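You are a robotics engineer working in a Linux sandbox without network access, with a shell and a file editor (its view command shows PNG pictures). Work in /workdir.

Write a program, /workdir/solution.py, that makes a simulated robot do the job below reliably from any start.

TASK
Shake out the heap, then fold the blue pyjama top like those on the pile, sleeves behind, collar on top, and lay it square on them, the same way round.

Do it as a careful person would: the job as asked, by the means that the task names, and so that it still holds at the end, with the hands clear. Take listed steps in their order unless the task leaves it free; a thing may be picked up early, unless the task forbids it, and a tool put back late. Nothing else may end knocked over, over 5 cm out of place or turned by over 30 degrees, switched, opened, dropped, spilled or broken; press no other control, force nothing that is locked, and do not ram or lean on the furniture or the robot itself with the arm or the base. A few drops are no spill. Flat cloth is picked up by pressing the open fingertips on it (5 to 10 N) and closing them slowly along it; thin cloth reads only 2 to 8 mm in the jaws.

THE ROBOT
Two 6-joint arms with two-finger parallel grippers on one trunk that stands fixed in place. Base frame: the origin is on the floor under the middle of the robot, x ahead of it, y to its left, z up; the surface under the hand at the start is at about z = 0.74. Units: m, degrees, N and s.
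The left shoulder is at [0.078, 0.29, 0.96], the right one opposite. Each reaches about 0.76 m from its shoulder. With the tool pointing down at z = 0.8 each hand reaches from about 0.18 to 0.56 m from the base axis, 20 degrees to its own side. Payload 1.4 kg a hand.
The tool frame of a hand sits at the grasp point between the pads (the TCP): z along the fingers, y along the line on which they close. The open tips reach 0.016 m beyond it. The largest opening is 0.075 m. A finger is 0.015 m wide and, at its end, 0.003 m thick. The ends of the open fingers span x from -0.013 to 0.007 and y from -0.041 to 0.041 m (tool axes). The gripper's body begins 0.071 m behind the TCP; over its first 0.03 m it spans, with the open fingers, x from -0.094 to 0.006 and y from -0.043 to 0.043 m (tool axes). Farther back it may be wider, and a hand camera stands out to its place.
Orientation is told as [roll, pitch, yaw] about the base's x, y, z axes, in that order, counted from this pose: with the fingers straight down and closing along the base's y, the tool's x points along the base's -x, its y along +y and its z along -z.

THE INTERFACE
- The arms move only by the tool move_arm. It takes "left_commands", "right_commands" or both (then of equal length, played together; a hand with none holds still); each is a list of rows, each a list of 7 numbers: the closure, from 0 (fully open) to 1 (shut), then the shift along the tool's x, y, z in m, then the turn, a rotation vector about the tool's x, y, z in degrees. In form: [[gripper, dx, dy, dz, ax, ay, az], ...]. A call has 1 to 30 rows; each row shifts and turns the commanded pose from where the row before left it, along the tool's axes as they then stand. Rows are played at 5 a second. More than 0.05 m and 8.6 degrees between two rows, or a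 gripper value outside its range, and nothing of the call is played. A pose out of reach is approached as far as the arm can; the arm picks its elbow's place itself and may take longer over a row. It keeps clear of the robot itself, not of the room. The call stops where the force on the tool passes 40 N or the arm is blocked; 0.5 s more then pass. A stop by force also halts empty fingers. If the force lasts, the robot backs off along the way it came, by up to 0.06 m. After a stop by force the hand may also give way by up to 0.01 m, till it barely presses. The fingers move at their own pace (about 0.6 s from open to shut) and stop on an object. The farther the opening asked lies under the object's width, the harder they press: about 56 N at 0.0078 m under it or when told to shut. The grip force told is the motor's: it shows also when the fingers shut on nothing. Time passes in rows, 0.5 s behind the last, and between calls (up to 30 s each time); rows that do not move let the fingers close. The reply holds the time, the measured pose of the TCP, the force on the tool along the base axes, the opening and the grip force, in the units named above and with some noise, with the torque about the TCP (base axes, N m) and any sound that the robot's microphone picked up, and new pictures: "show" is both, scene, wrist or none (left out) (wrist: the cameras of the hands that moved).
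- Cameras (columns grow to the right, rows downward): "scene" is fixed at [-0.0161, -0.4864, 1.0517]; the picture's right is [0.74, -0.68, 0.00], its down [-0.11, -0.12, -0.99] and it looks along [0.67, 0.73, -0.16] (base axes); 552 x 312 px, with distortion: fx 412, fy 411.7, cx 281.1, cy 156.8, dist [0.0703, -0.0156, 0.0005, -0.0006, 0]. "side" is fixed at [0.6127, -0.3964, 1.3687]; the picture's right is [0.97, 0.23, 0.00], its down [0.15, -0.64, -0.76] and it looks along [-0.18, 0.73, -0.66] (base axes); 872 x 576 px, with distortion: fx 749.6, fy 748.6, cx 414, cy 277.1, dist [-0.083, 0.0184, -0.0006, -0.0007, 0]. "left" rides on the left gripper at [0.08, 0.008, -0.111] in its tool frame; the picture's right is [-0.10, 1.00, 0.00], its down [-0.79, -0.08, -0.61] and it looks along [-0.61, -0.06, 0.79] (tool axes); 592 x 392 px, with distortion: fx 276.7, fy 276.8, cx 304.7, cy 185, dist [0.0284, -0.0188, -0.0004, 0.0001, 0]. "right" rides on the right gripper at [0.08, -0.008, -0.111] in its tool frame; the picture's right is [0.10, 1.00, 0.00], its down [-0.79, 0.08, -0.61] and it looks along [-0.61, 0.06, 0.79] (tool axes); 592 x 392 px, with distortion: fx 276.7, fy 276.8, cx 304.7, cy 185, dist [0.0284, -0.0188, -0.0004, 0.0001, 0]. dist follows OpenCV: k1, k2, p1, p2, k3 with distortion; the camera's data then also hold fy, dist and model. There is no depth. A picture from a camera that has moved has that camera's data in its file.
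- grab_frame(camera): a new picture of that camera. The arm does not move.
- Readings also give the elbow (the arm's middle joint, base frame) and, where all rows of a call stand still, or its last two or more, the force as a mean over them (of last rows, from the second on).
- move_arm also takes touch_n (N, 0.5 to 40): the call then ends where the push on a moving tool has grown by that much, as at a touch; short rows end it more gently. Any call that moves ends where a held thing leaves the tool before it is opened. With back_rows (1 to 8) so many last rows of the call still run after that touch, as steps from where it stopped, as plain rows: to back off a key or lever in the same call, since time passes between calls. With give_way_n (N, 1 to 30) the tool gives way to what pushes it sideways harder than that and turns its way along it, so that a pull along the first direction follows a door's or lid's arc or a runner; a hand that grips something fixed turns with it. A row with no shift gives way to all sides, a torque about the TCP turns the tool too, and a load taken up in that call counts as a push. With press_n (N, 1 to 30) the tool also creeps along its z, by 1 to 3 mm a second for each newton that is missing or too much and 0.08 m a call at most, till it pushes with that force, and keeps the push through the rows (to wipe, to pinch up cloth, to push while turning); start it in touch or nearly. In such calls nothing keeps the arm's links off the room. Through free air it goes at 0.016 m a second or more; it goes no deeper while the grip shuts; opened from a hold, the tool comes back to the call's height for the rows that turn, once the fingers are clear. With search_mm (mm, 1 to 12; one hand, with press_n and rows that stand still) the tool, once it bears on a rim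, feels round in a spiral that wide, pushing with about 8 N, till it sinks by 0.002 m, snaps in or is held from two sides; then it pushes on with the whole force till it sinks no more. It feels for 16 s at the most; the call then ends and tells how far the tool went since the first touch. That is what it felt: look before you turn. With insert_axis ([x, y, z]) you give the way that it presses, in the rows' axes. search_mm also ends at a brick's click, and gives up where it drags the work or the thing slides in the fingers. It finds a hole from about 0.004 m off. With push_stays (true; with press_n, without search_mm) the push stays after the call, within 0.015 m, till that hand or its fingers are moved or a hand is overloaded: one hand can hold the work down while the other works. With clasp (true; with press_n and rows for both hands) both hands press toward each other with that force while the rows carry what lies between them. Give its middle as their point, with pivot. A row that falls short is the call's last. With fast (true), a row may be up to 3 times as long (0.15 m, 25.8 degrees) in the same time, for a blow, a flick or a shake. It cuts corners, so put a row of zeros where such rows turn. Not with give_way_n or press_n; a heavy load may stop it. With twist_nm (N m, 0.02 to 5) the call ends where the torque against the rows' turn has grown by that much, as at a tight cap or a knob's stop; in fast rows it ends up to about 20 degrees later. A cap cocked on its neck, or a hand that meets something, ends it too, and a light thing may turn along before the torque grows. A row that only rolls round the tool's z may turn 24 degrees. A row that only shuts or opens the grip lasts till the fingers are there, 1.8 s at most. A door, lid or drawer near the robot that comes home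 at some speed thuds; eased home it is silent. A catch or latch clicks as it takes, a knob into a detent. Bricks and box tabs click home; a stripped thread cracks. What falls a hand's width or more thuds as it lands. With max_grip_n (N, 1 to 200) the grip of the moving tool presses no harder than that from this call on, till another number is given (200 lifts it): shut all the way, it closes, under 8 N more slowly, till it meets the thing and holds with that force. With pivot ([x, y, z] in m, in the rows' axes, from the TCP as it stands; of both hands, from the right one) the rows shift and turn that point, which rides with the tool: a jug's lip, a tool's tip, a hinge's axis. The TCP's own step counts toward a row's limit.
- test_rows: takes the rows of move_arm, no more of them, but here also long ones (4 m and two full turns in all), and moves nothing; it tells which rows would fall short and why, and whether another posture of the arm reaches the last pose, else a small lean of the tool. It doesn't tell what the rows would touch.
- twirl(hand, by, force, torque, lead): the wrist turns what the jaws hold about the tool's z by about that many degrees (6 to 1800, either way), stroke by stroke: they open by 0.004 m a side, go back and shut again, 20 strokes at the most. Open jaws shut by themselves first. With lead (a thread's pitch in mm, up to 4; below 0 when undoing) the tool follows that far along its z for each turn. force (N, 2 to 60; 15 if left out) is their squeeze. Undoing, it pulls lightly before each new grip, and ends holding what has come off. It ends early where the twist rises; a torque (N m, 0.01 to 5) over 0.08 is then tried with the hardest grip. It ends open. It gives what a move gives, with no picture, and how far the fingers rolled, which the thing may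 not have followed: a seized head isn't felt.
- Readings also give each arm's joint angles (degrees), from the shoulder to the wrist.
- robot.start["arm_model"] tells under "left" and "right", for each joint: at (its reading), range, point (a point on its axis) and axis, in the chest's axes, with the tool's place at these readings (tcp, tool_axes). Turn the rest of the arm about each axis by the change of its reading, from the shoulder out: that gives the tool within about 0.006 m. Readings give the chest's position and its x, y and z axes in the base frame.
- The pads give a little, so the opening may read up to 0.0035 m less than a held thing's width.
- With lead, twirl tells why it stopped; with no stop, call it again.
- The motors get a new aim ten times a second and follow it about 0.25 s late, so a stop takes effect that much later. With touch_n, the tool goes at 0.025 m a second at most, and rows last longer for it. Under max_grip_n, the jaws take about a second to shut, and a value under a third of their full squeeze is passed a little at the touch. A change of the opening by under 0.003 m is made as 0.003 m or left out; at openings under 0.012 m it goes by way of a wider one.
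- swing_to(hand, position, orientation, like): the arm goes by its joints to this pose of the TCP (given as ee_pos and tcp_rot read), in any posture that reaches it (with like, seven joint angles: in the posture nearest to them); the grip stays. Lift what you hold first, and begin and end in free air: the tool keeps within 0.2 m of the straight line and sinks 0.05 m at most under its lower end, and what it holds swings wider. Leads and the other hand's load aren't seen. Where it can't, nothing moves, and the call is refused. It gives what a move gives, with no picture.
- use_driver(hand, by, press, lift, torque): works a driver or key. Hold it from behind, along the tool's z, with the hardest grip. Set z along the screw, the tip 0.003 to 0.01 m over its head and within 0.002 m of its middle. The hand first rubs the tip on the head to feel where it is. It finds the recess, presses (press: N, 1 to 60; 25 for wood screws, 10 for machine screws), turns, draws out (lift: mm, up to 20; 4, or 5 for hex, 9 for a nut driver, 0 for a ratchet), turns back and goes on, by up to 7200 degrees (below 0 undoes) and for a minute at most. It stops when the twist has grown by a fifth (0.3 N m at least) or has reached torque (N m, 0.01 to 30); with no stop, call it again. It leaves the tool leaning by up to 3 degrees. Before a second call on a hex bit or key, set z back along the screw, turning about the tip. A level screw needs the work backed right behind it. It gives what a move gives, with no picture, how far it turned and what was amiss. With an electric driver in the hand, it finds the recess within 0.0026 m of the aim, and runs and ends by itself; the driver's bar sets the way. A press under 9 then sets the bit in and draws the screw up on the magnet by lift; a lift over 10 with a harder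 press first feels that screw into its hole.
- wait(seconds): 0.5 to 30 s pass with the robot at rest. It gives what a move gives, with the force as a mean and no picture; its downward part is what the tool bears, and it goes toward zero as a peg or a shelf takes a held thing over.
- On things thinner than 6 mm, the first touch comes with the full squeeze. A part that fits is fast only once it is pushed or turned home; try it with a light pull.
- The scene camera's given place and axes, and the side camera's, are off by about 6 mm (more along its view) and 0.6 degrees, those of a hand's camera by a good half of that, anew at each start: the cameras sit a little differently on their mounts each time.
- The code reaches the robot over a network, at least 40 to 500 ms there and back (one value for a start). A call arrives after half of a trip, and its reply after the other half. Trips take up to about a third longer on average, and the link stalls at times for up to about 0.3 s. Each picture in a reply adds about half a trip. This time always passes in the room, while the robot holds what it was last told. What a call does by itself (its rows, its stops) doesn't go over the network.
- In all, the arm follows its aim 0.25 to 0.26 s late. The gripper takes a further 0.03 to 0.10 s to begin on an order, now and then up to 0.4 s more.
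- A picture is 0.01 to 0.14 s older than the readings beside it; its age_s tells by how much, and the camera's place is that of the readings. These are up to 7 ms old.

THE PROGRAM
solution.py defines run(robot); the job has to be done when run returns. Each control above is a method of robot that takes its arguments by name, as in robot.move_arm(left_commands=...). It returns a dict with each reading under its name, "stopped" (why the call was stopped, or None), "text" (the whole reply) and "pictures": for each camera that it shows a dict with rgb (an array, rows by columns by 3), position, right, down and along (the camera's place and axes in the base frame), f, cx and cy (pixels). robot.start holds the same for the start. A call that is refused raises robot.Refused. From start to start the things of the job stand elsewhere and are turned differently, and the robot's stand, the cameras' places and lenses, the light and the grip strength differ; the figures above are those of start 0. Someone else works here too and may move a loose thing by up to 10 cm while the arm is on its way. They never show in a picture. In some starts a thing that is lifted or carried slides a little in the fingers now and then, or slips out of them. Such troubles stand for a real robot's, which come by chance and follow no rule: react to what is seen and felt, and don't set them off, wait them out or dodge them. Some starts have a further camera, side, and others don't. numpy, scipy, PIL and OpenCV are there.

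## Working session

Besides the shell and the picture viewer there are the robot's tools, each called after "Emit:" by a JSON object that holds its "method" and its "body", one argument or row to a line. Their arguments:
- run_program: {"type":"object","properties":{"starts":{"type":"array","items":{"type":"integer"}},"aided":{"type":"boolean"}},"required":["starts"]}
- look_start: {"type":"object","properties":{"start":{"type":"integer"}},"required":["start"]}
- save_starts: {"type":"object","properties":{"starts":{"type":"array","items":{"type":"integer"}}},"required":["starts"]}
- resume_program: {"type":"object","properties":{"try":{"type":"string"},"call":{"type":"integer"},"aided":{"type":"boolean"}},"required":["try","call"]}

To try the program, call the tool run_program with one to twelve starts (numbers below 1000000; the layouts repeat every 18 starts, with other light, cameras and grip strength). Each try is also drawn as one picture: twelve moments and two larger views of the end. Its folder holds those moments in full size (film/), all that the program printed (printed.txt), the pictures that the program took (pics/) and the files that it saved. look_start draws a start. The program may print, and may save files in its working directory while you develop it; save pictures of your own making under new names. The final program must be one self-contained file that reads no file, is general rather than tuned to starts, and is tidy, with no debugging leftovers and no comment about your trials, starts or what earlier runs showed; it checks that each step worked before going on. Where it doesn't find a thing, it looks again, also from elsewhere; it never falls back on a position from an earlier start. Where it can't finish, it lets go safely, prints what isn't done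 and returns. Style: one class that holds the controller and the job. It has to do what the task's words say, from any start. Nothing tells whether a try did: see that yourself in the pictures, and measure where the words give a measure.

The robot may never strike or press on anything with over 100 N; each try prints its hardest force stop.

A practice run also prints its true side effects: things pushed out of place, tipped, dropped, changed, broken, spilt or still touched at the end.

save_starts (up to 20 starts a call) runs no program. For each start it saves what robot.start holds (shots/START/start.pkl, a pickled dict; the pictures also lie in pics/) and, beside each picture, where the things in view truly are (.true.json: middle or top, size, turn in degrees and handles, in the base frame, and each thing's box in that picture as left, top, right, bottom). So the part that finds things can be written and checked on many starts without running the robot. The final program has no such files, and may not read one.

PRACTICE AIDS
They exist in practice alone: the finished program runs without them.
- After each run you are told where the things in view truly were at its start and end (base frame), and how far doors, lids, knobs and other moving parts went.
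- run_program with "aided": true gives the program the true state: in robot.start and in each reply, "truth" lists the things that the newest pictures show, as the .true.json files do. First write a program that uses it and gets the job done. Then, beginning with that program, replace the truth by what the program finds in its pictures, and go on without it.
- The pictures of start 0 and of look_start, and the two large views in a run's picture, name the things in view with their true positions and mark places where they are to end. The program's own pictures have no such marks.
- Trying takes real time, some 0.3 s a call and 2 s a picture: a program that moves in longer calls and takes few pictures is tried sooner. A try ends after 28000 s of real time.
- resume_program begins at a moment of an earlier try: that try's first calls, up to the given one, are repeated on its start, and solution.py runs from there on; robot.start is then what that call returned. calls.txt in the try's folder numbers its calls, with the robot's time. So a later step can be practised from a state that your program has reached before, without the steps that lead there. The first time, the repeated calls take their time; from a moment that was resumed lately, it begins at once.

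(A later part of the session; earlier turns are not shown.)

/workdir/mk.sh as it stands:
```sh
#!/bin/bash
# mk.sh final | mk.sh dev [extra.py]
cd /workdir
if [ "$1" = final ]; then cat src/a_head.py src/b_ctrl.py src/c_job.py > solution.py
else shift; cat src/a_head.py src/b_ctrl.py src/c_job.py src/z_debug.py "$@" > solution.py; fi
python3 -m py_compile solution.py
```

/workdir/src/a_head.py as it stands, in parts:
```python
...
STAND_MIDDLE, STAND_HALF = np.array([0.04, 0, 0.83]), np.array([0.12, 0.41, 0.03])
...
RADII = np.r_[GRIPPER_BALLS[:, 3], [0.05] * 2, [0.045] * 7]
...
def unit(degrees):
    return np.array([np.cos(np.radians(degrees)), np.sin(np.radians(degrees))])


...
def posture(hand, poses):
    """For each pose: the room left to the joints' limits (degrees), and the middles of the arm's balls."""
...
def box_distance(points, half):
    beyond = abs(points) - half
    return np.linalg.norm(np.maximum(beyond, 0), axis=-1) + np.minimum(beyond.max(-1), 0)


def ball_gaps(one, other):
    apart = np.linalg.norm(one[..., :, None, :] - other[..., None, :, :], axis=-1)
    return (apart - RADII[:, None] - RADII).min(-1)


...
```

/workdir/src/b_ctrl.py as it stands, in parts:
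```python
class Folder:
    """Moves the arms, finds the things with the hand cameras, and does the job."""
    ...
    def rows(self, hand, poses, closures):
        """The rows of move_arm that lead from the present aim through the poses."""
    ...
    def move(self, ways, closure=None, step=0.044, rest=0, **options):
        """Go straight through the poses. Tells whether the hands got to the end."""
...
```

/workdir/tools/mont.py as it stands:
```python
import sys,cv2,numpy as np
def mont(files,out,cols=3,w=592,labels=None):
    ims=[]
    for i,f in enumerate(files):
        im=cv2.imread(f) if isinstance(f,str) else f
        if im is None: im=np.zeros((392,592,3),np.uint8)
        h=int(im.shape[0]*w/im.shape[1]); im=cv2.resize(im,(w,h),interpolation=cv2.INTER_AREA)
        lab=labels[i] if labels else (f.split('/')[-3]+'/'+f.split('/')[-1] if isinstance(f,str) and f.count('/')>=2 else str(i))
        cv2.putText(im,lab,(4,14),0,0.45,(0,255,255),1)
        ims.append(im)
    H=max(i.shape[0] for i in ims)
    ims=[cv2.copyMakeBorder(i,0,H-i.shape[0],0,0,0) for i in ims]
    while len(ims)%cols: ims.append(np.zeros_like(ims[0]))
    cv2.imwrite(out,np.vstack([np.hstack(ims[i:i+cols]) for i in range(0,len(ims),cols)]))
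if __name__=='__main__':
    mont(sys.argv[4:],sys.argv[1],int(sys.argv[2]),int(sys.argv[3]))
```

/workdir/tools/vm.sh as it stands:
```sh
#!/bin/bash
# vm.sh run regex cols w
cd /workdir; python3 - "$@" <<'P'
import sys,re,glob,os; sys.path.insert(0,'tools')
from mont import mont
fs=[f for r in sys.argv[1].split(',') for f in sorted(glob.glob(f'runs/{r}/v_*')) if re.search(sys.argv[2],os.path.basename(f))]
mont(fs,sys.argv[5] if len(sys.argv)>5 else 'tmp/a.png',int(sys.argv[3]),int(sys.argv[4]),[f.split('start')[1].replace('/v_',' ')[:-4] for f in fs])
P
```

View /workdir/runs/013_start9/film.png

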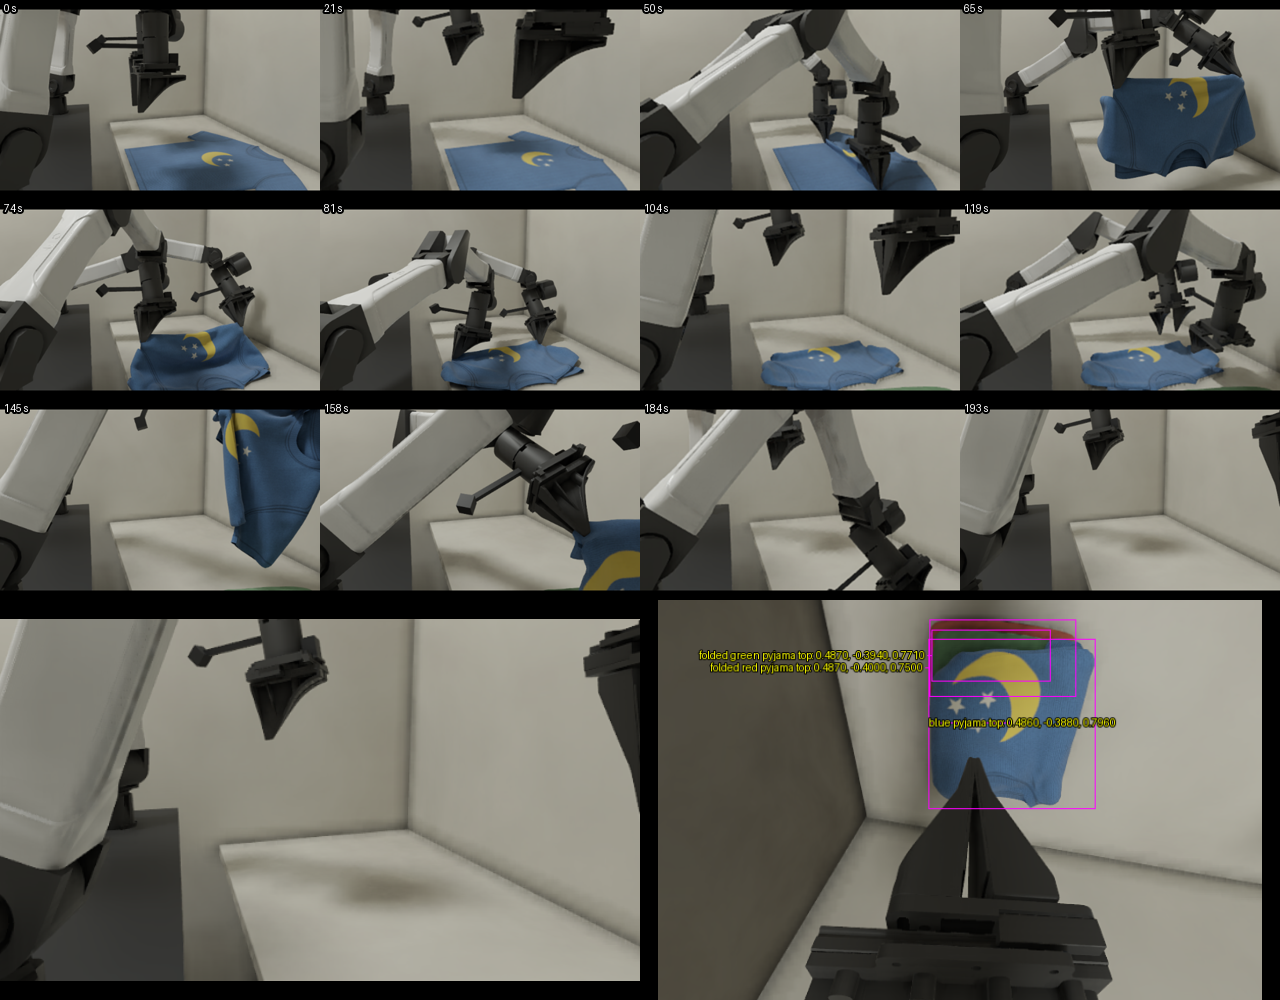

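```bash
cd /workdir && cat runs/013_start9/log.txt | cut -c1-260; python3 - <<'P'
import pickle
s=pickle.load(open('shots/0/start.pkl','rb'))
print(s.keys()); print(s['arm_model'])
P
```

```text
VARIANT {'grip': 0.155}
  SEE blue x=0.271 y=0.025 z=0.743 heading=-0.116 scale=1.000 seen=0.892 agrees=0.970 sticks_out=0.001 mid [0.496 0.025] [ 0.3 -1.5  1.7  0.4  3.5  0.2] [ 1.3  0.1  1.6 -0.3 -3.4  0.9]
  TRUE centre=[0.499, 0.022, 0.742] neck=[0.702, 0.021, 0.742] [[0.268, 0.19, 0.742], [0.267, -0.143, 0.742]] neck seen [0.705 0.025]
#1 5s look_ove n3 |l [0.302 0.195 0.988] [ 0. -2.  0.] e[ 1.  0. -2.] F-1 w0.0 |r [ 0.302 -0.145  0.989] [-1. -2. -0.] e[ 1.  0. -1.] F-2 w0.0
#2 7s look_ove n4 |l [0.468 0.193 0.991] [ 0. 10. -2.] e[ 2. -2.  1.] F-2 w0.0 |r [ 0.467 -0.143  0.992] [ 1. 12.  3.] e[1. 2. 2.] F-0 w0.0
  SEE blue x=0.273 y=0.025 z=0.743 heading=-0.587 scale=1.002 agrees=0.989 sticks_out=0.001 mid [0.498 0.022] [ 0.4 -1.6  2.1 -2.5  3.5 -0.5] [ 0.8  0.2  2.2 -1.1 -3.6 -0.7]
  TRUE centre=[0.499, 0.022, 0.742] neck=[0.702, 0.021, 0.742] [[0.268, 0.19, 0.742], [0.267, -0.143, 0.742]] neck seen [0.708 0.02 ]
#3 18s look_at_ n7 |l [0.299 0.101 1.027] [-30.  10.  -1.] e[-1.  1. -3.] F2 w0.0 |r [ 0.303 -0.381  1.002] [-0. -1. -3.] e[ 2. -1.  2.] F1 w0.0
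  SEE green x=0.155 y=-0.425 z=0.777 heading=2.240 scale=0.967 crease=0.233 left=0.089 right=0.089 seen=0.657 agrees=0.980 sticks_out=0.008 mid [ 0.484 -0.412]
  TRUE centre=[0.49, -0.398, 0.771] yaw=-87.0  neck seen [ 0.574 -0.408]
#4 21s look_at_ n5 |l [0.298 0.101 1.028] [-30.  10.  -0.] e[-2.  1. -2.] F-3 w0.0 |r [ 0.3   -0.305  1.   ] [-23.  -1.  -1.] e[-1. -5.  0.] F1 w0.0
  SEE green x=0.154 y=-0.423 z=0.777 heading=2.190 scale=0.968 crease=0.233 left=0.089 right=0.089 seen=0.667 agrees=0.990 sticks_out=0.004 mid [ 0.484 -0.41 ]
  TRUE centre=[0.49, -0.398, 0.771] yaw=-87.0  neck seen [ 0.574 -0.407]
#5 24s look_at_ n7 |l [0.298 0.102 1.029] [-30.  10.  -0.] e[-2.  2. -1.] F0 w0.0 |r [ 0.303 -0.421  1.001] [13. -3. -3.] e[ 2. -1.  1.] F-2 w0.0
  SEE green x=0.151 y=-0.431 z=0.777 heading=3.445 scale=0.979 crease=0.233 left=0.089 right=0.089 seen=0.725 agrees=0.995 sticks_out=0.003 mid [ 0.485 -0.411]
  TRUE centre=[0.49, -0.398, 0.771] yaw=-87.0  neck seen [ 0.575 -0.406]
#6 28s look_ove n7 |l [0.3   0.197 0.99 ] [-2. -3.  1.] e[-1.  5. -0.] F1 w0.0 |r [ 0.301 -0.151  0.989] [ 1. -2. -1.] e[-0. -3. -1.] F-1 w0.0
  SEE blue x=0.273 y=0.024 z=0.743 heading=-0.358 scale=1.002 seen=0.686 agrees=0.979 sticks_out=0.001 mid [0.499 0.023]
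  TRUE centre=[0.499, 0.022, 0.742] neck=[0.702, 0.021, 0.742] [[0.268, 0.19, 0.742], [0.267, -0.143, 0.742]] neck seen [0.708 0.022]
#7 31s look_ove n4 |l [0.3   0.274 0.991] [-23.  -4.   0.] e[-2.  2.  1.] F2 w0.0 |r [ 0.299 -0.072  0.988] [-22.  -3.   1.] e[-2. -5. -2.] F0 w0.0
  SEE blue x=0.272 y=0.023 z=0.743 heading=-0.347 scale=1.001 seen=0.922 agrees=0.982 sticks_out=0.001 mid [0.497 0.022]
  TRUE centre=[0.499, 0.022, 0.742] neck=[0.702, 0.021, 0.742] [[0.268, 0.19, 0.742], [0.267, -0.143, 0.742]] neck seen [0.707 0.021]
#8 37s pinch n15 |l [0.489 0.183 0.799] [89.  1.  1.] e[-5.  6. -1.] F1 w60.0 |r [ 0.488 -0.135  0.799] [90. -0.  1.] e[-3. -2. -1.] F1 w60.0
   near left d[-4.2  6.8] agrees 1.00
   near right d[0.3 6. ] agrees 0.78
#9 39s pinch n3 |l [0.486 0.19  0.758] [90.  1.  1.] e[-3.  6. -0.] F1 w60.0 |r [ 0.49  -0.131  0.758] [90. -0.  1.] e[-2. -3.  0.] F1 w60.0
#10 40s pinch n1 |l [0.489 0.186 0.748] [89.  1. -0.] e[0. 2. 0.] F2 w60.0 |r [ 0.492 -0.128  0.747] [90. -0.  0.] e[ 0. -1. -1.] F1 w60.0
#11 42s pinch n6 |l [0.489 0.184 0.74 ] [89.  0.  0.] e[0. 0. 3.] F11 w60.0 T-0.35 lean0.1 |r [ 0.493 -0.129  0.743] [90. -1. -0.] e[0. 0. 3.] F11 w59.9 T0.16 lean-0.3
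#12 50s pinch n5 |l [0.487 0.18  0.74 ] [89. -1.  0.] e[0. 0. 3.] F8 w4.0 T-0.08 lean0.4 |r [ 0.495 -0.13   0.743] [90. -1. -1.] e[0. 0. 3.] F10 w4.6 T-0.03 lean-1.1
#13 54s carry n13 |l [0.471 0.187 1.024] [ 91.  -3. -10.] e[ 4.  4. -6.] F-2 w3.8 |r [ 0.471 -0.126  1.022] [ 92.   4. -15.] e[-4.  6. -8.] F-2 w4.4
      hem [[0.469, 0.19, 0.83], [0.445, -0.128, 0.823]] slv [[0.425, -0.163, 0.9], [0.44, 0.201, 0.891]] neck [0.476, 0.022, 0.828]
#14 57s shake_an n6 |l [0.47  0.187 1.026] [ 91.  -3. -10.] e[ 4.  4. -4.] F1 w3.8 |r [ 0.47  -0.127  1.023] [ 92.   3. -15.] e[-5.  5. -7.] F4 w4.4
#15 64s carry n26 |l [ 0.606 -0.111  0.997] [  9.  29. -50.] e[-2.  5. -3.] F0 w3.6 |r [ 0.293 -0.139  0.995] [ 7.  7. -7.] e[-1.  4. -5.] F-0 w4.2
      hem [[0.614, -0.1, 0.804], [0.292, -0.121, 0.797]] slv [[0.258, -0.109, 0.867], [0.613, -0.081, 0.868]] neck [0.451, -0.134, 0.802]
#16 67s carry n21 |l [ 0.607 -0.112  0.989] [  8.  28. -51.] e[0. 0. 0.] F1 w3.6 |r [ 0.292 -0.137  0.979] [  7.   5. -11.] e[0. 0. 0.] F0 w4.2 STOP None [('left hand out of reach, approached as far as the arm can', 'row 3 (row 3: the arm is stretched; short b
      hem [[0.619, -0.109, 0.796], [0.297, -0.121, 0.78]] slv [[0.255, -0.108, 0.852], [0.619, -0.09, 0.86]] neck [0.456, -0.135, 0.79]
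#17 72s carry n21 |l [0.597 0.012 0.842] [  6.  11. -41.] e[0. 0. 0.] F1 w3.6 |r [ 0.284 -0.029  0.848] [  5.  -1. -25.] e[0. 0. 0.] F0 w4.2 STOP None [('right hand out of reach, approached as far as the arm can', 'row 19 (row 19: the arm would meet the other 
      hem [[0.61, -0.102, 0.745], [0.291, -0.125, 0.744]] slv [[0.252, -0.04, 0.741], [0.618, -0.016, 0.741]] neck [0.449, -0.128, 0.745]
#18 73s carry n4 |l [0.597 0.012 0.842] [  6.  11. -41.] e[0. 0. 0.] F1 w3.6 |r [ 0.284 -0.027  0.847] [  5.  -1. -25.] e[0. 0. 0.] F1 w4.2 STOP None [('left hand out of reach, approached as far as the arm can', 'row 1 (row 1: the arm is stretched; short by 0.
      hem [[0.61, -0.102, 0.745], [0.291, -0.125, 0.744]] slv [[0.252, -0.04, 0.741], [0.618, -0.016, 0.741]] neck [0.449, -0.128, 0.745]
#19 75s carry n10 |l [0.595 0.017 0.834] [  6.  10. -41.] e[0. 0. 0.] F-2 w3.6 |r [ 0.284 -0.019  0.839] [  5.  -2. -24.] e[0. 0. 0.] F-1 w4.2 STOP stopped in row 3 (left hand): the arm was blocked (arm near the other arm); the commanded pose is now the measur
      hem [[0.61, -0.102, 0.745], [0.291, -0.125, 0.744]] slv [[0.252, -0.04, 0.741], [0.617, -0.014, 0.741]] neck [0.45, -0.128, 0.745]
#20 77s carry n10 |l [0.594 0.025 0.833] [  7.   9. -41.] e[0. 0. 0.] F1 w3.6 |r [ 0.285 -0.016  0.839] [  5.  -1. -24.] e[0. 0. 0.] F0 w4.2 STOP None [('right hand out of reach, approached as far as the arm can', 'row 1 (row 1: the arm would meet the other ar
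      hem [[0.61, -0.102, 0.745], [0.291, -0.126, 0.744]] slv [[0.252, -0.04, 0.741], [0.616, -0.012, 0.741]] neck [0.449, -0.128, 0.745]
#21 81s carry n10 |l [0.586 0.107 0.755] [  7.   4. -38.] e[-2. -1. -5.] F-2 w3.6 |r [0.278 0.081 0.759] [  5. -15.  -5.] e[ 3. -0. -1.] F1 w4.2
      hem [[0.607, -0.082, 0.742], [0.284, -0.102, 0.742]] slv [[0.248, 0.002, 0.741], [0.614, 0.016, 0.741]] neck [0.442, -0.104, 0.745]
#22 83s release n1 |l [0.591 0.108 0.759] [  5.   6. -38.] e[ 2. -0. -1.] F0 w41.6 |r [0.277 0.083 0.759] [  5. -15.  -5.] e[ 2.  2. -1.] F1 w41.0
#23 85s release n7 |l [0.586 0.138 0.863] [  5.   9. -33.] e[ 1.  0. -7.] F-2 w41.6 |r [0.275 0.112 0.865] [  6. -10.   5.] e[ 2.  1. -5.] F-1 w41.0
#24 89s look_at_ n13 |l [0.302 0.1   1.026] [-30.  10.  -6.] e[ 2. -0. -4.] F2 w0.0 |r [ 0.394 -0.411  0.997] [-0.  4. -5.] e[-1.  1. -3.] F-2 w0.0
  SEE green x=0.152 y=-0.428 z=0.777 heading=3.119 scale=0.981 crease=0.233 left=0.089 right=0.089 seen=0.877 sticks_out=0.004 mid [ 0.487 -0.41 ]
  TRUE centre=[0.49, -0.398, 0.771] yaw=-87.0  neck seen [ 0.577 -0.405]
  TELL 25 crossed [[0.607, -0.083, 0.742], [0.284, -0.102, 0.742], [0.248, 0.002, 0.741], [0.614, 0.015, 0.741]] neck [0.443, -0.104, 0.745] top 0.771 corners [[0.284, -0.102, 0.742], [0.607, -0.083, 0.742], [0.627, 0.085, 0.743], [0.244, 0.06, 0.744]]
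      green [0.49, -0.398, 0.771] 3.0
      red [0.489, -0.394, 0.75] 0.0
GOAL [ 0.475 -0.291] -10.081303284872813 0.12000000000000002
#26 92s push_pil n5 |r [ 0.491 -0.531  0.847] [ 1.  7. -8.] e[-5.  4. -3.] F-0 w0.0
#27 94s push_pil n5 |r [ 0.493 -0.534  0.764] [ 2.  7. -9.] e[-3.  1. -1.] F2 w0.0
#28 99s push_pil n17 |r [ 0.461 -0.389  0.748] [ 3. 32. -7.] e[ 1. -4. -4.] F-0 w0.0
#29 101s push_pil n5 |r [ 0.469 -0.423  0.857] [ 2. 35. -6.] e[ 7. -3. -3.] F-1 w0.0
#30 104s look_at_ n7 |l [0.3   0.1   1.026] [-30.  11.  -2.] e[-0. -0. -4.] F-3 w0.0 |r [ 0.388 -0.291  0.998] [ 1.  3. -1.] e[ 4. -1. -2.] F-2 w0.0
  SEE green x=0.167 y=-0.197 z=0.777 heading=-15.839 scale=0.993 crease=0.233 left=0.089 right=0.089 seen=0.789 agrees=0.963 sticks_out=0.004 mid [ 0.493 -0.29 ]
  TRUE centre=[0.492, -0.285, 0.771] yaw=-105.0  neck seen [ 0.581 -0.315]
  TELL 31 pushed [[0.607, -0.083, 0.742], [0.284, -0.102, 0.742], [0.248, 0.002, 0.741], [0.614, 0.015, 0.741]] neck [0.443, -0.104, 0.745] top 0.771 corners [[0.284, -0.102, 0.742], [0.607, -0.083, 0.742], [0.627, 0.085, 0.743], [0.244, 0.06, 0.744]]
      green [0.492, -0.285, 0.771] -15.0
      red [0.487, -0.296, 0.75] -13.0
GOAL [ 0.493 -0.29 ] -15.839377229502478 0.0
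#32 109s pile_see n12 |l [ 0.427 -0.173  0.857] [-16.  19. -24.] e[ 1.  5. -5.] F2 w59.9 |r [ 0.573 -0.222  0.861] [-22.  -2.  29.] e[ 0. -2. -1.] F-0 w60.0
   near left d[-5.7  4.6] agrees 1.00
   near right d[-1.7  1.4] agrees 1.00
  PILE left x=0.156 y=-0.196 z=0.777 heading=-15.222 scale=1.021 crease=0.233 left=0.089 right=0.089 seen=0.172 sticks_out=0.002 [ 0.492 -0.287]
  PILE right x=0.188 y=-0.206 z=0.777 heading=-14.549 scale=0.942 crease=0.233 left=0.089 right=0.089 seen=0.500 sticks_out=0.003 [ 0.5   -0.287]
#33 111s  n3 |l [ 0.428 -0.177  0.953] [-15.  24. -29.] e[ 2.  1. -9.] F0 w59.9 |r [ 0.577 -0.22   0.963] [-20.   8.  31.] e[ 4. -0.  1.] F-0 w60.0
#34 114s look_ove n10 |l [0.221 0.17  0.985] [ 0.  0. -7.] e[ 1. -0. -5.] F1 w0.0 |r [ 0.224 -0.169  0.989] [-0. -3.  7.] e[ 4.  1. -1.] F2 w0.0
  SEE blue x=0.430 y=0.329 z=0.745 heading=-86.330 scale=0.994 crease=0.222 hem=0.432 seen=0.696 agrees=0.881 sticks_out=0.006 mid [ 0.452 -0.004]
  TRUE centre=[0.437, 0.01, 0.746] neck=[0.443, -0.104, 0.745] [[0.607, -0.083, 0.742], [0.284, -0.102, 0.742]] neck seen [ 0.458 -0.102]
#35 119s pinch n14 |l [0.537 0.099 0.8  ] [-86.  18.   1.] e[ 3.  2. -2.] F0 w59.7 |r [ 0.547 -0.057  0.801] [-86. -14.   1.] e[ 4. -2. -1.] F0 w59.9
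   near left d[4.  3.1] agrees 0.64
   near right d[-16.6   1.7] agrees 0.72
#36 122s pinch n3 |l [0.538 0.103 0.759] [-86.  17.   0.] e[-0.  3. -1.] F1 w59.7 |r [ 0.527 -0.056  0.754] [-86. -14.  -1.] e[ 0. -3. -6.] F-1 w59.9
#37 123s pinch n1 |l [0.538 0.104 0.751] [-86.  18.   0.] e[ 0. -1.  1.] F2 w59.7 |r [ 0.527 -0.056  0.751] [-86. -14.  -0.] e[-1.  0.  1.] F-2 w59.9
#38 124s pinch n6 |l [0.539 0.101 0.745] [-86.  18.  -0.] e[0. 0. 3.] F10 w59.7 T0.17 lean-0.1 |r [ 0.528 -0.05   0.746] [-86. -15.   0.] e[0. 0. 3.] F8 w59.9 T0.09 lean0.1
#39 133s pinch n5 |l [0.538 0.1   0.745] [-86.  19.  -0.] e[0. 0. 3.] F9 w4.9 T0.04 lean-0.3 |r [ 0.531 -0.042  0.746] [-86. -17.   1.] e[0. 0. 3.] F8 w5.3 T0.05 lean1.0
#40 138s carry n19 |l [0.406 0.07  1.135] [-80.  28.  19.] e[ 2. -0. -5.] F3 w4.9 |r [ 0.43  -0.081  1.129] [-80. -19.  24.] e[ -6.  -8. -11.] F-2 w5.1
      hem [[0.455, -0.102, 1.071], [0.454, -0.107, 0.889]] slv [[0.406, -0.055, 0.809], [0.456, 0.002, 1.018]] neck [0.44, -0.122, 1.061]
#41 145s carry n23 |l [ 0.432 -0.13   1.148] [-17.  69. -17.] e[-1.  7. -4.] F-4 w4.6 |r [ 0.563 -0.181  1.14 ] [-25.  24.  46.] e[-16.  -8. -12.] F-3 w5.1
      hem [[0.601, -0.189, 1.102], [0.601, -0.193, 0.914]] slv [[0.512, -0.209, 0.831], [0.521, -0.123, 1.039]] neck [0.586, -0.225, 1.084]
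#42 151s carry n23 |l [ 0.411 -0.224  1.048] [-16.  48. -26.] e[0. 0. 0.] F-1 w4.6 |r [ 0.555 -0.276  1.039] [-18.  22.  15.] e[0. 0. 0.] F2 w5.1 STOP None [('left hand out of reach, approached as far as the arm can', 'row 19 (row 19: the arm is stretched; sho
      hem [[0.588, -0.273, 0.992], [0.595, -0.262, 0.813]] slv [[0.539, -0.239, 0.783], [0.5, -0.229, 0.924]] neck [0.588, -0.304, 0.987]
#43 155s carry n11 |l [ 0.39  -0.304  1.007] [-17.  41. -44.] e[ 2. -4. 10.] F-1 w4.6 |r [ 0.54  -0.341  1.   ] [-14.  19.   3.] e[ 3. -3.  3.] F-1 w4.9
      hem [[0.573, -0.333, 0.951], [0.588, -0.275, 0.8]] slv [[0.535, -0.24, 0.783], [0.485, -0.306, 0.88]] neck [0.583, -0.355, 0.948]
#44 158s carry n7 |l [ 0.374 -0.348  0.959] [-18.  37. -53.] e[-2. -1. -1.] F0 w4.6 |r [ 0.526 -0.385  0.963] [-16.  14.  -2.] e[1. 0. 3.] F2 w4.9
      hem [[0.558, -0.374, 0.911], [0.587, -0.294, 0.8]] slv [[0.535, -0.241, 0.783], [0.476, -0.35, 0.836]] neck [0.572, -0.391, 0.908]
#45 162s carry n12 |l [ 0.405 -0.243  0.832] [-15.  23. -51.] e[ -2. -10.  -0.] F1 w4.6 |r [ 0.559 -0.278  0.835] [-13.   6.   1.] e[ 4. -9.  3.] F0 w4.9
      hem [[0.583, -0.31, 0.795], [0.586, -0.289, 0.788]] slv [[0.535, -0.241, 0.783], [0.488, -0.355, 0.794]] neck [0.592, -0.341, 0.808]
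#46 164s carry n8 |l [ 0.419 -0.19   0.801] [-16.  11. -58.] e[ 0. -2. -5.] F2 w4.6 |r [ 0.568 -0.224  0.806] [-14.   8.   1.] e[ 2.  1. -0.] F1 w4.9
      hem [[0.592, -0.269, 0.783], [0.584, -0.276, 0.783]] slv [[0.535, -0.24, 0.782], [0.497, -0.316, 0.806]] neck [0.601, -0.29, 0.788]
#47 167s release n1 |l [ 0.415 -0.189  0.802] [-16.  10. -59.] e[-4. -1. -4.] F0 w41.4 |r [ 0.571 -0.224  0.801] [-15.   9.   1.] e[ 5.  1. -5.] F-1 w41.0
#48 169s release n7 |l [ 0.425 -0.158  0.906] [-16.  10. -59.] e[ -2.   1. -10.] F-1 w41.4 |r [ 0.579 -0.195  0.909] [-15.  18.   6.] e[ 5.  1. -7.] F-1 w41.0
#49 172s look_at_ n10 |l [0.298 0.105 1.016] [-30.  10. -15.] e[ -2.   5. -14.] F2 w0.0 |r [ 0.405 -0.284  0.992] [-1.  6.  0.] e[ 2.  5. -8.] F1 w0.0
  SEE blue x=0.182 y=-0.222 z=0.794 heading=-12.218 scale=0.993 crease=0.223 left=0.101 right=0.083 seen=0.775 agrees=0.781 sticks_out=0.012 mid [ 0.509 -0.293]
  TRUE centre=[0.494, -0.275, 0.797] neck=[0.601, -0.293, 0.785] [[0.591, -0.271, 0.783], [0.583, -0.276, 0.783]] neck seen [ 0.603 -0.313]
  TELL 50 laid [[0.591, -0.271, 0.783], [0.583, -0.276, 0.783], [0.535, -0.24, 0.782], [0.497, -0.317, 0.806]] neck [0.601, -0.293, 0.785] top 0.828 corners [[0.59, -0.371, 0.797], [0.603, -0.207, 0.79], [0.408, -0.175, 0.801], [0.403, -0.333, 0.801]]
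      green [0.492, -0.285, 0.771] -15.0
      red [0.487, -0.296, 0.75] -13.0
#51 176s push_pil n11 |r [ 0.516 -0.156  0.841] [-16.  27. -34.] e[10.  7. -9.] F1 w0.0
#52 178s push_pil n5 |r [ 0.513 -0.163  0.76 ] [-18.  29. -36.] e[ 8.  0. -5.] F1 w0.0
#53 182s push_pil n15 |r [ 0.482 -0.245  0.752] [-18.  36. -35.] e[0. 0. 0.] F1 w0.0 STOP stopped in row 11 (right hand): the force on the tool passed its limit at 40 N (the readings are from after the stop); the commanded pose is now the measured one []
#54 184s push_pil n7 |r [ 0.472 -0.284  0.751] [-17.  38. -33.] e[0. 0. 0.] F2 w0.0 STOP stopped in row 7 (right hand): the force on the tool passed its limit at 40 N (the readings are from after the stop); the commanded pose is now the measured one []
#55 186s push_pil n3 |r [ 0.461 -0.31   0.75 ] [-16.  38. -35.] e[ 2.  6. -2.] F1 w0.0
#56 188s push_pil n5 |r [ 0.472 -0.28   0.856] [-16.  37. -35.] e[ 4.  2. -4.] F-2 w0.0
#57 192s look_at_ n13 |l [0.298 0.105 1.015] [-31.  11.  -5.] e[ -2.   5. -15.] F-3 w0.0 |r [ 0.395 -0.41   1.   ] [ -1.   3. -10.] e[-1.  0. -0.] F-1 w0.0
  SEE blue x=0.164 y=-0.414 z=0.794 heading=4.182 scale=0.981 crease=0.228 left=0.084 right=0.101 seen=0.716 agrees=0.788 sticks_out=0.010 mid [ 0.496 -0.39 ]
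  TRUE centre=[0.486, -0.388, 0.796] neck=[0.595, -0.378, 0.785] [[0.577, -0.358, 0.783], [0.572, -0.364, 0.783]] neck seen [ 0.589 -0.383]
  TELL 58 back [[0.577, -0.358, 0.783], [0.572, -0.364, 0.783], [0.517, -0.342, 0.782], [0.5, -0.427, 0.805]] neck [0.595, -0.378, 0.785] top 0.827 corners [[0.421, -0.473, 0.805], [0.604, -0.457, 0.794], [0.569, -0.288, 0.798], [0.375, -0.316, 0.801]]
      green [0.487, -0.394, 0.771] 1.0
      red [0.487, -0.4, 0.75] 2.0
dict_keys(['stopped', 'text', 'time_s', 'left_ee_pos', 'left_tcp_rot', 'left_wrist_force', 'left_wrist_torque', 'left_grip_width', 'left_grasp_force', 'left_joint angles', 'left_elbow', 'right_ee_pos', 'right_tcp_rot', 'right_wrist_force', 'right_wrist_torque', 'right_grip_width', 'right_grasp_force', 'right_joint angles', 'right_elbow', 'chest position', 'chest axes', 'pictures', 'arm_model'])
{'left': {'at': [28.29, 11.69, 0.0, 82.76, 85.09, 89.5, 27.72], 'range': [[-148.0, 173.0], [-88.0, 118.0], [0.0, 0.0], [2.0, 175.0], [-88.0, 88.0], [2.0, 178.0], [-118.0, 118.0]], 'point': [[0.06, 0.3, -0.0409], [0.0776, 0.2905, 0.0], [0.0776, 0.2905, 0.0], [0.1247, 0.2651, 0.2585], [0.3439, 0.1472, 0.2993], [0.3792, 0.1282, 0.2256], [0.3445, 0.1465, 0.19]], 'axis': [[0.0, 0.0, -1.0], [0.474, 0.8805, 0.0], [0.0, 0.0, 0.0], [0.474, 0.8805, 0.0], [0.474, 0.8805, 0.0], [0.8805, -0.474, 0.008], [-0.0029, 0.0114, 0.9999]], 'slides': [False, False, False, False, False, False, False], 'tcp': [0.3009, 0.1454, 0.0589], 'tool_axes': [[-0.9999, 0.01, -0.003], [0.01, 0.9999, -0.0114], [0.0029, -0.0114, -0.9999]]}, 'right': {'at': [42.18, 13.45, 0.0, 83.11, 83.01, 89.58, 41.68], 'range': [[-148.0, 173.0], [-88.0, 118.0], [0.0, 0.0], [2.0, 175.0], [-88.0, 88.0], [2.0, 178.0], [-118.0, 118.0]], 'point': [[0.06, -0.3, -0.0409], [0.0748, -0.2866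, 0.0], [0.0748, -0.2866, 0.0], [0.1203, -0.2453, 0.2568], [0.3058, -0.0773, 0.2884], [0.3355, -0.0504, 0.2147], [0.3062, -0.0766, 0.1791]], 'axis': [[0.0, 0.0, 1.0], [-0.6714, 0.7411, 0.0], [0.0, 0.0, 0.0], [-0.6714, 0.7411, 0.0], [-0.6714, 0.7411, 0.0], [-0.741, -0.6714, -0.0075], [0.0006, 0.0105, -0.9999]], 'slides': [False, False, False, False, False, False, False], 'tcp': [0.2623, -0.0756, 0.0481], 'tool_axes': [[-1.0, -0.0087, -0.0007], [-0.0087, 0.9999, 0.0105], [0.0006, 0.0105, -0.9999]]}}
```

```bash
cd /workdir && tail -22 runs/013_start9/calls.txt | cut -c1-400; cat runs/013_start9/printed.txt | cut -c1-600; ls runs/013_start9/pics | tail -12; tools/vm.sh '013_start9,013_start14,013_start10' '05[0-6]_push' 4 480
```

```text
129 172.9 s grab_frame
130 173.1 s grab_frame
131 173.3 s grab_frame
132 176.3 s move_arm
133 176.5 s grab_frame
134 178.4 s move_arm
135 178.8 s grab_frame
136 181.7 s move_arm
137 181.9 s grab_frame
138 184.1 s move_arm
139 184.3 s grab_frame
140 185.9 s move_arm
141 186.0 s grab_frame
142 187.8 s move_arm
143 188.0 s grab_frame
144 191.8 s move_arm
145 191.9 s grab_frame
146 192.3 s grab_frame
147 192.5 s grab_frame
148 192.8 s grab_frame
149 193.0 s grab_frame
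150 193.3 s grab_frame
real 1386
160_right.json
160_right.png
161_side.json
161_side.png
162_side.json
162_side.png
163_scene.json
163_scene.png
164_side.json
164_side.png
165_scene.json
165_scene.png
```

View /workdir/tmp/a.png

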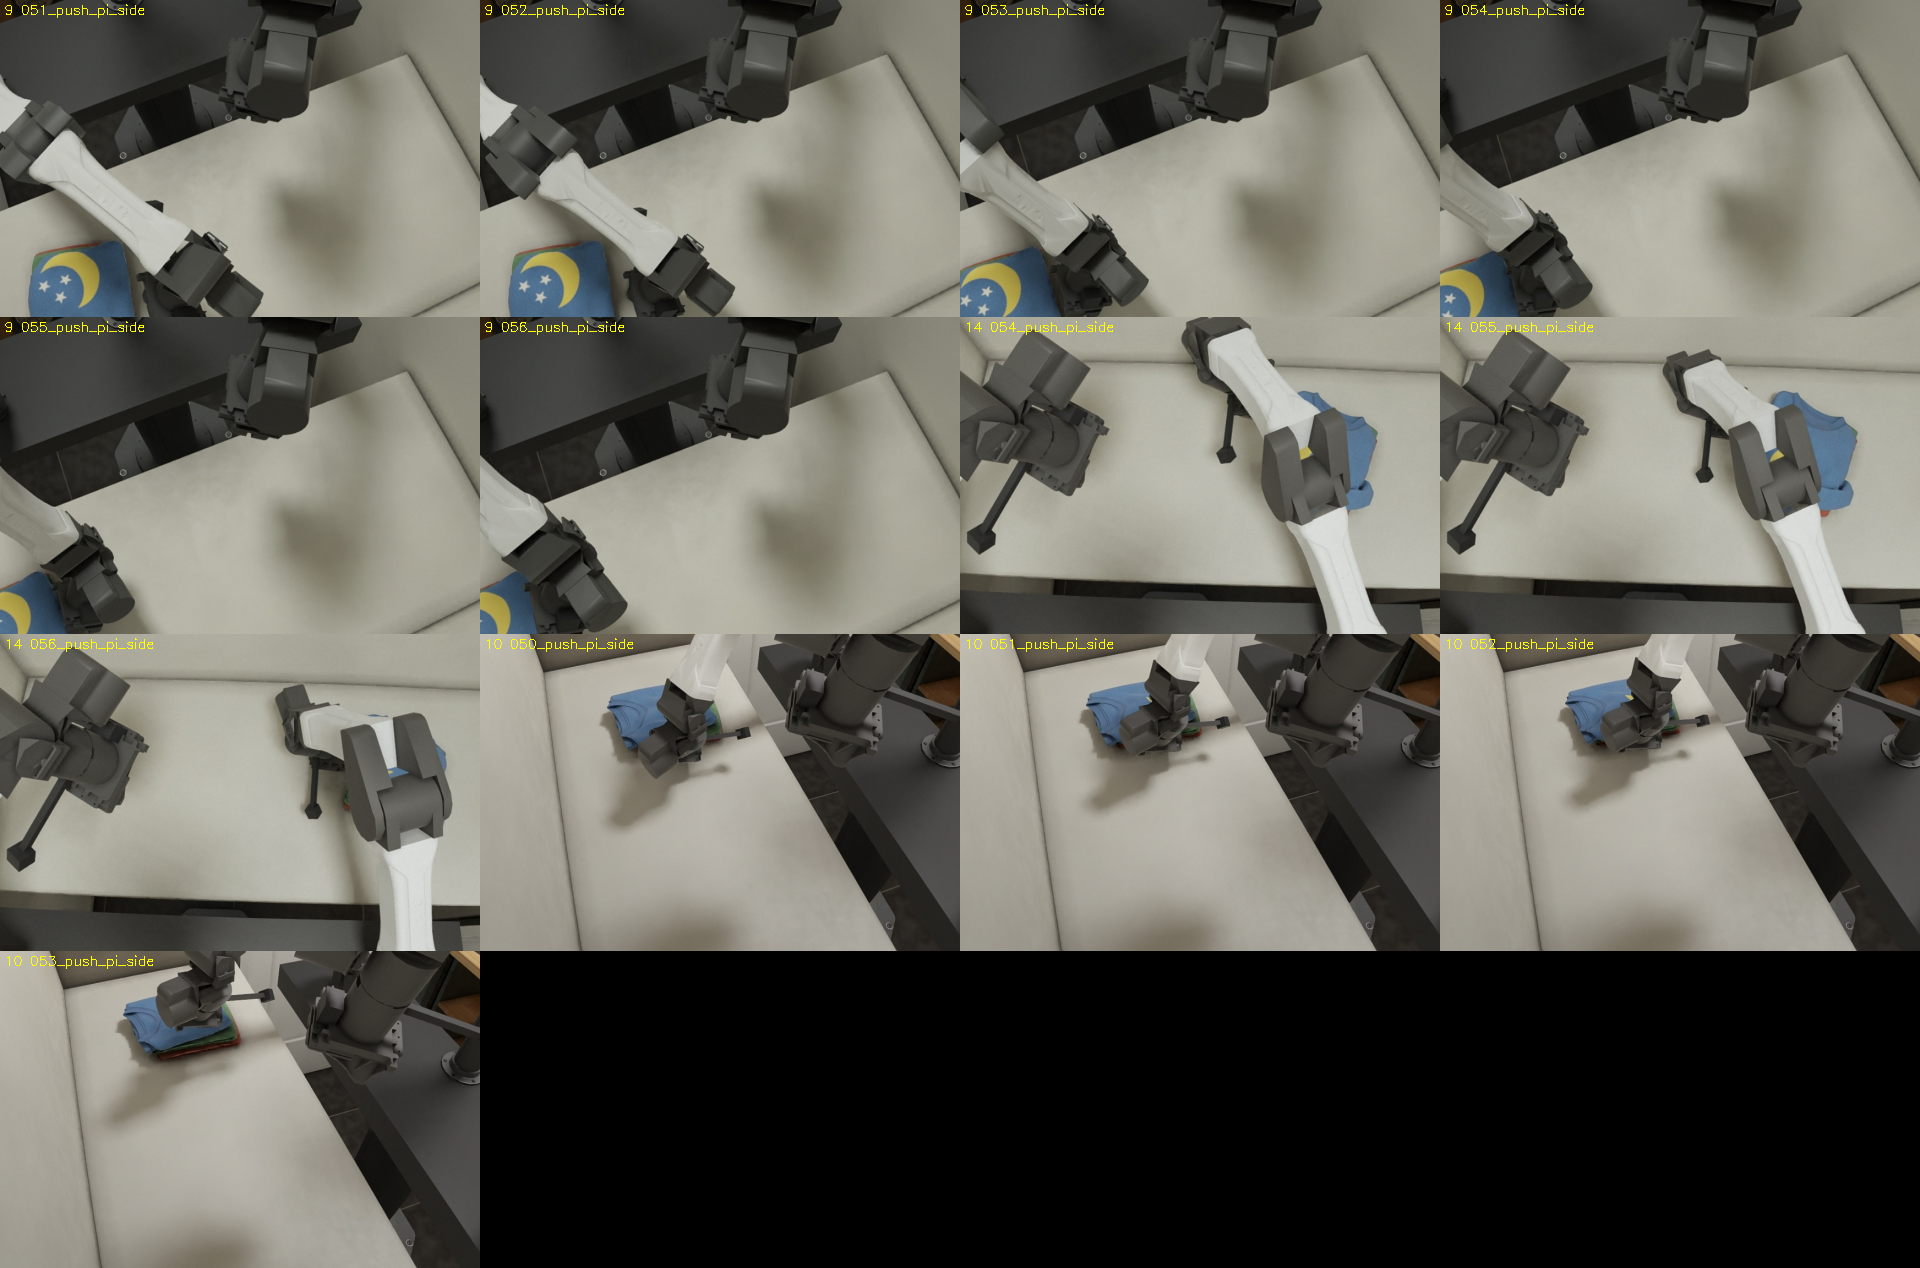

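```bash
cd /workdir && cat > dev/t1.py <<'P'
def main(s):
    def long_rows(hand, poses):
        return s.rows(hand, poses, np.ones(len(poses)))
    t=time.time()
    L=np.linspace([0.55,-0.05,0.9,5,5,-40],[0.55,0.12,0.76,5,5,-40],10); R=np.linspace([0.28,-0.1,0.9,5,0,-20],[0.28,0.1,0.76,5,0,-20],10)
    r=s.robot.test_rows(left_commands=long_rows('left',L),right_commands=long_rows('right',R)); print(r, time.time()-t)
    L=np.linspace([0.5,0.1,0.9,5,5,0],[0.8,0.1,0.9,5,5,0],12)
    r=s.robot.test_rows(left_commands=long_rows('left',L)); print(r, time.time()-t)
    L=np.linspace([0.4,0.1,0.9,5,5,0],[0.45,0.1,0.9,5,5,0],12)
    r=s.robot.test_rows(left_commands=long_rows('left',L)); print(r, time.time()-t)
    L=np.linspace([0.35,0.1,0.8,0,0,0],[0.35,-0.2,0.8,0,0,0],30); R=np.linspace([0.35,-0.15,0.8,0,0,0],[0.35,-0.15,0.8,0,0,0],30)
    r=s.robot.test_rows(left_commands=long_rows('left',L),right_commands=long_rows('right',R)); print(r, time.time()-t)
P
./mk.sh dev dev/t1.py
```

```text
(no output)
```

Emit:
{"method": "run_program", "body": {
  "starts": [0],
  "aided": true
}}

```text
start 0: the program ran to its end; ended at 1 s after 6 calls; force stops 0; side effects: none; picture: runs/014_start0/film.png
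truly, at the start (base frame, m): blue pyjama top middle [0.513, 0.102, 0.742], its own corners (two of the hem, then the upper outer ends) [[0.283, 0.27, 0.742], [0.28, -0.063, 0.742], [0.626, -0.151, 0.743], [0.63, 0.353, 0.743]], the middle of its top edge [0.716, 0.1, 0.742], 100% lying open
truly, at the end (base frame, m): blue pyjama top middle [0.513, 0.102, 0.742], its own corners (two of the hem, then the upper outer ends) [[0.283, 0.27, 0.742], [0.28, -0.063, 0.742], [0.626, -0.151, 0.743], [0.63, 0.353, 0.743]], the middle of its top edge [0.716, 0.1, 0.742], 100% lying open
real 4
```

```bash
cd /workdir && cat runs/014_start0/log.txt
```

```text
{'stopped': None, 'text': "left hand would fall short: row 1 (row 1: the arm can't take that pose from this posture; short by 0.02 m and 2.0 degrees; another posture of the arm reaches the last pose)\nright hand would fall short: row 9, 10 (row 9: joint 4 at its end (1 is at the shoulder); short by 0.017 m and 0.0 degrees; no clear posture reaches the last pose from here; it does with the tool turned by [19.0, 22.0, -7.0] degrees about the base axes)", 'left hand would fall short': "row 1 (row 1: the arm can't take that pose from this posture; short by 0.02 m and 2.0 degrees; another posture of the arm reaches the last pose)", 'right hand would fall short': 'row 9, 10 (row 9: joint 4 at its end (1 is at the shoulder); short by 0.017 m and 0.0 degrees; no clear posture reaches the last pose from here; it does with the tool turned by [19.0, 22.0, -7.0] degrees about the base axes)', 'truth': [{'name': 'blue pyjama top', 'centre': [0.513, 0.102, 0.742], 'corners': [[0.28, -0.063, 0.742], [0.626, -0.151, 0.743], [0.63, 0.353, 0.743], [0.283, 0.27, 0.742]], 'top_z': 0.748, 'own_corners': [[0.283, 0.27, 0.742], [0.28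, -0.063, 0.742], [0.626, -0.151, 0.743], [0.63, 0.353, 0.743]], 'lies_open': 1.0, 'neck': [0.716, 0.1, 0.742]}], 'pictures': {}} 0.41838979721069336
{'stopped': None, 'text': 'left hand would fall short: row 1, 2, 3, 4, 5, 6, 7, 8, 9, 10, 11, 12 (row 1: joint 4 at its end (1 is at the shoulder); short by 0.013 m and 0.0 degrees; no clear posture reaches the last pose from here)', 'left hand would fall short': 'row 1, 2, 3, 4, 5, 6, 7, 8, 9, 10, 11, 12 (row 1: joint 4 at its end (1 is at the shoulder); short by 0.013 m and 0.0 degrees; no clear posture reaches the last pose from here)', 'truth': [{'name': 'blue pyjama top', 'centre': [0.513, 0.102, 0.742], 'corners': [[0.28, -0.063, 0.742], [0.626, -0.151, 0.743], [0.63, 0.353, 0.743], [0.283, 0.27, 0.742]], 'top_z': 0.748, 'own_corners': [[0.283, 0.27, 0.742], [0.28, -0.063, 0.742], [0.626, -0.151, 0.743], [0.63, 0.353, 0.743]], 'lies_open': 1.0, 'neck': [0.716, 0.1, 0.742]}], 'pictures': {}} 0.737750768661499
{'stopped': None, 'text': 'every row is in reach', 'every row is in reach': '', 'truth': [{'name': 'blue pyjama top', 'centre': [0.513, 0.102, 0.742], 'corners': [[0.28, -0.063, 0.742], [0.626, -0.151, 0.743], [0.63, 0.353, 0.743], [0.283, 0.27, 0.742]], 'top_z': 0.748, 'own_corners': [[0.283, 0.27, 0.742], [0.28, -0.063, 0.742], [0.626, -0.151, 0.743], [0.63, 0.353, 0.743]], 'lies_open': 1.0, 'neck': [0.716, 0.1, 0.742]}], 'pictures': {}} 0.9772958755493164
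{'stopped': None, 'text': 'left hand would fall short: row 12, 13, 14, 15, 16, 17, 18, 19, 20, 21, 22, 23, 24, 25, 26, 27, 28, 29, 30 (row 12: the arm would meet the other arm; short by 0.004 m and 0.0 degrees; no clear posture reaches the last pose from here)', 'left hand would fall short': 'row 12, 13, 14, 15, 16, 17, 18, 19, 20, 21, 22, 23, 24, 25, 26, 27, 28, 29, 30 (row 12: the arm would meet the other arm; short by 0.004 m and 0.0 degrees; no clear posture reaches the last pose from here)', 'truth': [{'name': 'blue pyjama top', 'centre': [0.513, 0.102, 0.742], 'corners': [[0.28, -0.063, 0.742], [0.626, -0.151, 0.743], [0.63, 0.353, 0.743], [0.283, 0.27, 0.742]], 'top_z': 0.748, 'own_corners': [[0.283, 0.27, 0.742], [0.28, -0.063, 0.742], [0.626, -0.151, 0.743], [0.63, 0.353, 0.743]], 'lies_open': 1.0, 'neck': [0.716, 0.1, 0.742]}], 'pictures': {}} 1.5443639755249023
```

```bash
cd /workdir && cat > dev/t2.py <<'P'
def main(s):
    import re
    rng=np.random.default_rng(int(s.robot.start['left_ee_pos'][2]*1e4)); t0=time.time()
    Folder.move(s,{'left':[0.36,0.2,0.9,0,5,0],'right':[0.36,-0.25,0.9,0,5,0]},closure=0.6,rest=3)
    U=rng.uniform
    def sample(kind):
        if kind==0:   # first lay
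            h=U(-95,-50); m=np.array([U(.36,.47),U(-.15,.12)]); z=U(.75,1.0); g=U(.1,.16)
            L=np.r_[m+g*unit(h+90),z,h+90+U(-25,25),U(-10,40),U(-55,5)]; R=np.r_[m-g*unit(h+90),z,h+90+U(-25,25),U(-20,25),U(-35,20)]
        elif kind==1:  # pinch 2
            h=U(-95,-45); m=np.array([U(.4,.54),U(-.08,.1)]); z=U(.745,.85); g=U(.06,.11)
            L=np.r_[m-g*unit(h),z,h+U(-20,20),U(0,40),U(-10,10)]; R=np.r_[m+g*unit(h),z,h+U(-20,20),U(-35,5),U(-10,10)]
        elif kind==2:  # over the pile
            h=U(-70,-5); m=np.array([U(.35,.5),U(-.37,-.05)]); z=U(.79,1.15); g=U(.06,.11)
            L=np.r_[m-g*unit(h),z,h+U(-20,20),U(5,55),U(-55,10)]; R=np.r_[m+g*unit(h),z,h+U(-20,20),U(-25,25),U(-25,35)]
        else:
            L=np.r_[U(.25,.55),U(-.2,.25),U(.76,1.1),U(-90,100),U(-20,45),U(-45,25)]; R=np.r_[U(.25,.55),U(-.3,.15),U(.76,1.1),U(-90,100),U(-20,45),U(-25,45)]
        return L,R
    def marg(L,R):
        sl,bl=posture('left',L); sr,br=posture('right',R)
        st=min((box_distance(b-STAND_MIDDLE,STAND_HALF)-RADII).min() for b in (bl,br))
        return min(sl.min(),sr.min()),ball_gaps(bl,br).min(),st
    out=[]
    while len(out)<450:
        kind=rng.choice(4,p=[.3,.15,.35,.2]); L,R=sample(kind); sl,gap,st=marg(L,R)
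        mode='arm' if rng.random()<0.8 else 'lim'
        if mode=='arm':
            if sl<9 or st<0.03 or not -0.01<gap<0.02: continue
        elif not (-4<sl<0) or gap<0.08 or st<0.03: continue
        for _ in range(200):
            L0=L+rng.normal(0,1,6)*[.03,.03,.02,6,6,6]; R0=R+rng.normal(0,1,6)*[.03,.03,.02,6,6,6]; sl,gap,st=marg(L0,R0)
            if sl>9 and 0.085<gap and st>0.03 and (mode=='lim' or gap<0.1): break
        else: continue
        TL,TR=np.linspace(L0,L,28),np.linspace(R0,R,28)
        pre={'left':[L0+[-.02,.06,0,0,0,0]],'right':[R0+[0,-.06,0,0,0,0]]}
        try: r=s.robot.test_rows(left_commands=s.rows('left',np.vstack([pre['left'],TL]),np.full(29,.6)),right_commands=s.rows('right',np.vstack([pre['right'],TR]),np.full(29,.6)))
        except s.robot.Refused as e: print('refused',e); continue
        out.append(dict(kind=kind,mode=mode,L=TL,R=TR,left=r.get('left hand would fall short'),right=r.get('right hand would fall short')))
    s.log=out
P
./mk.sh dev dev/t2.py
```

```text
(no output)
```

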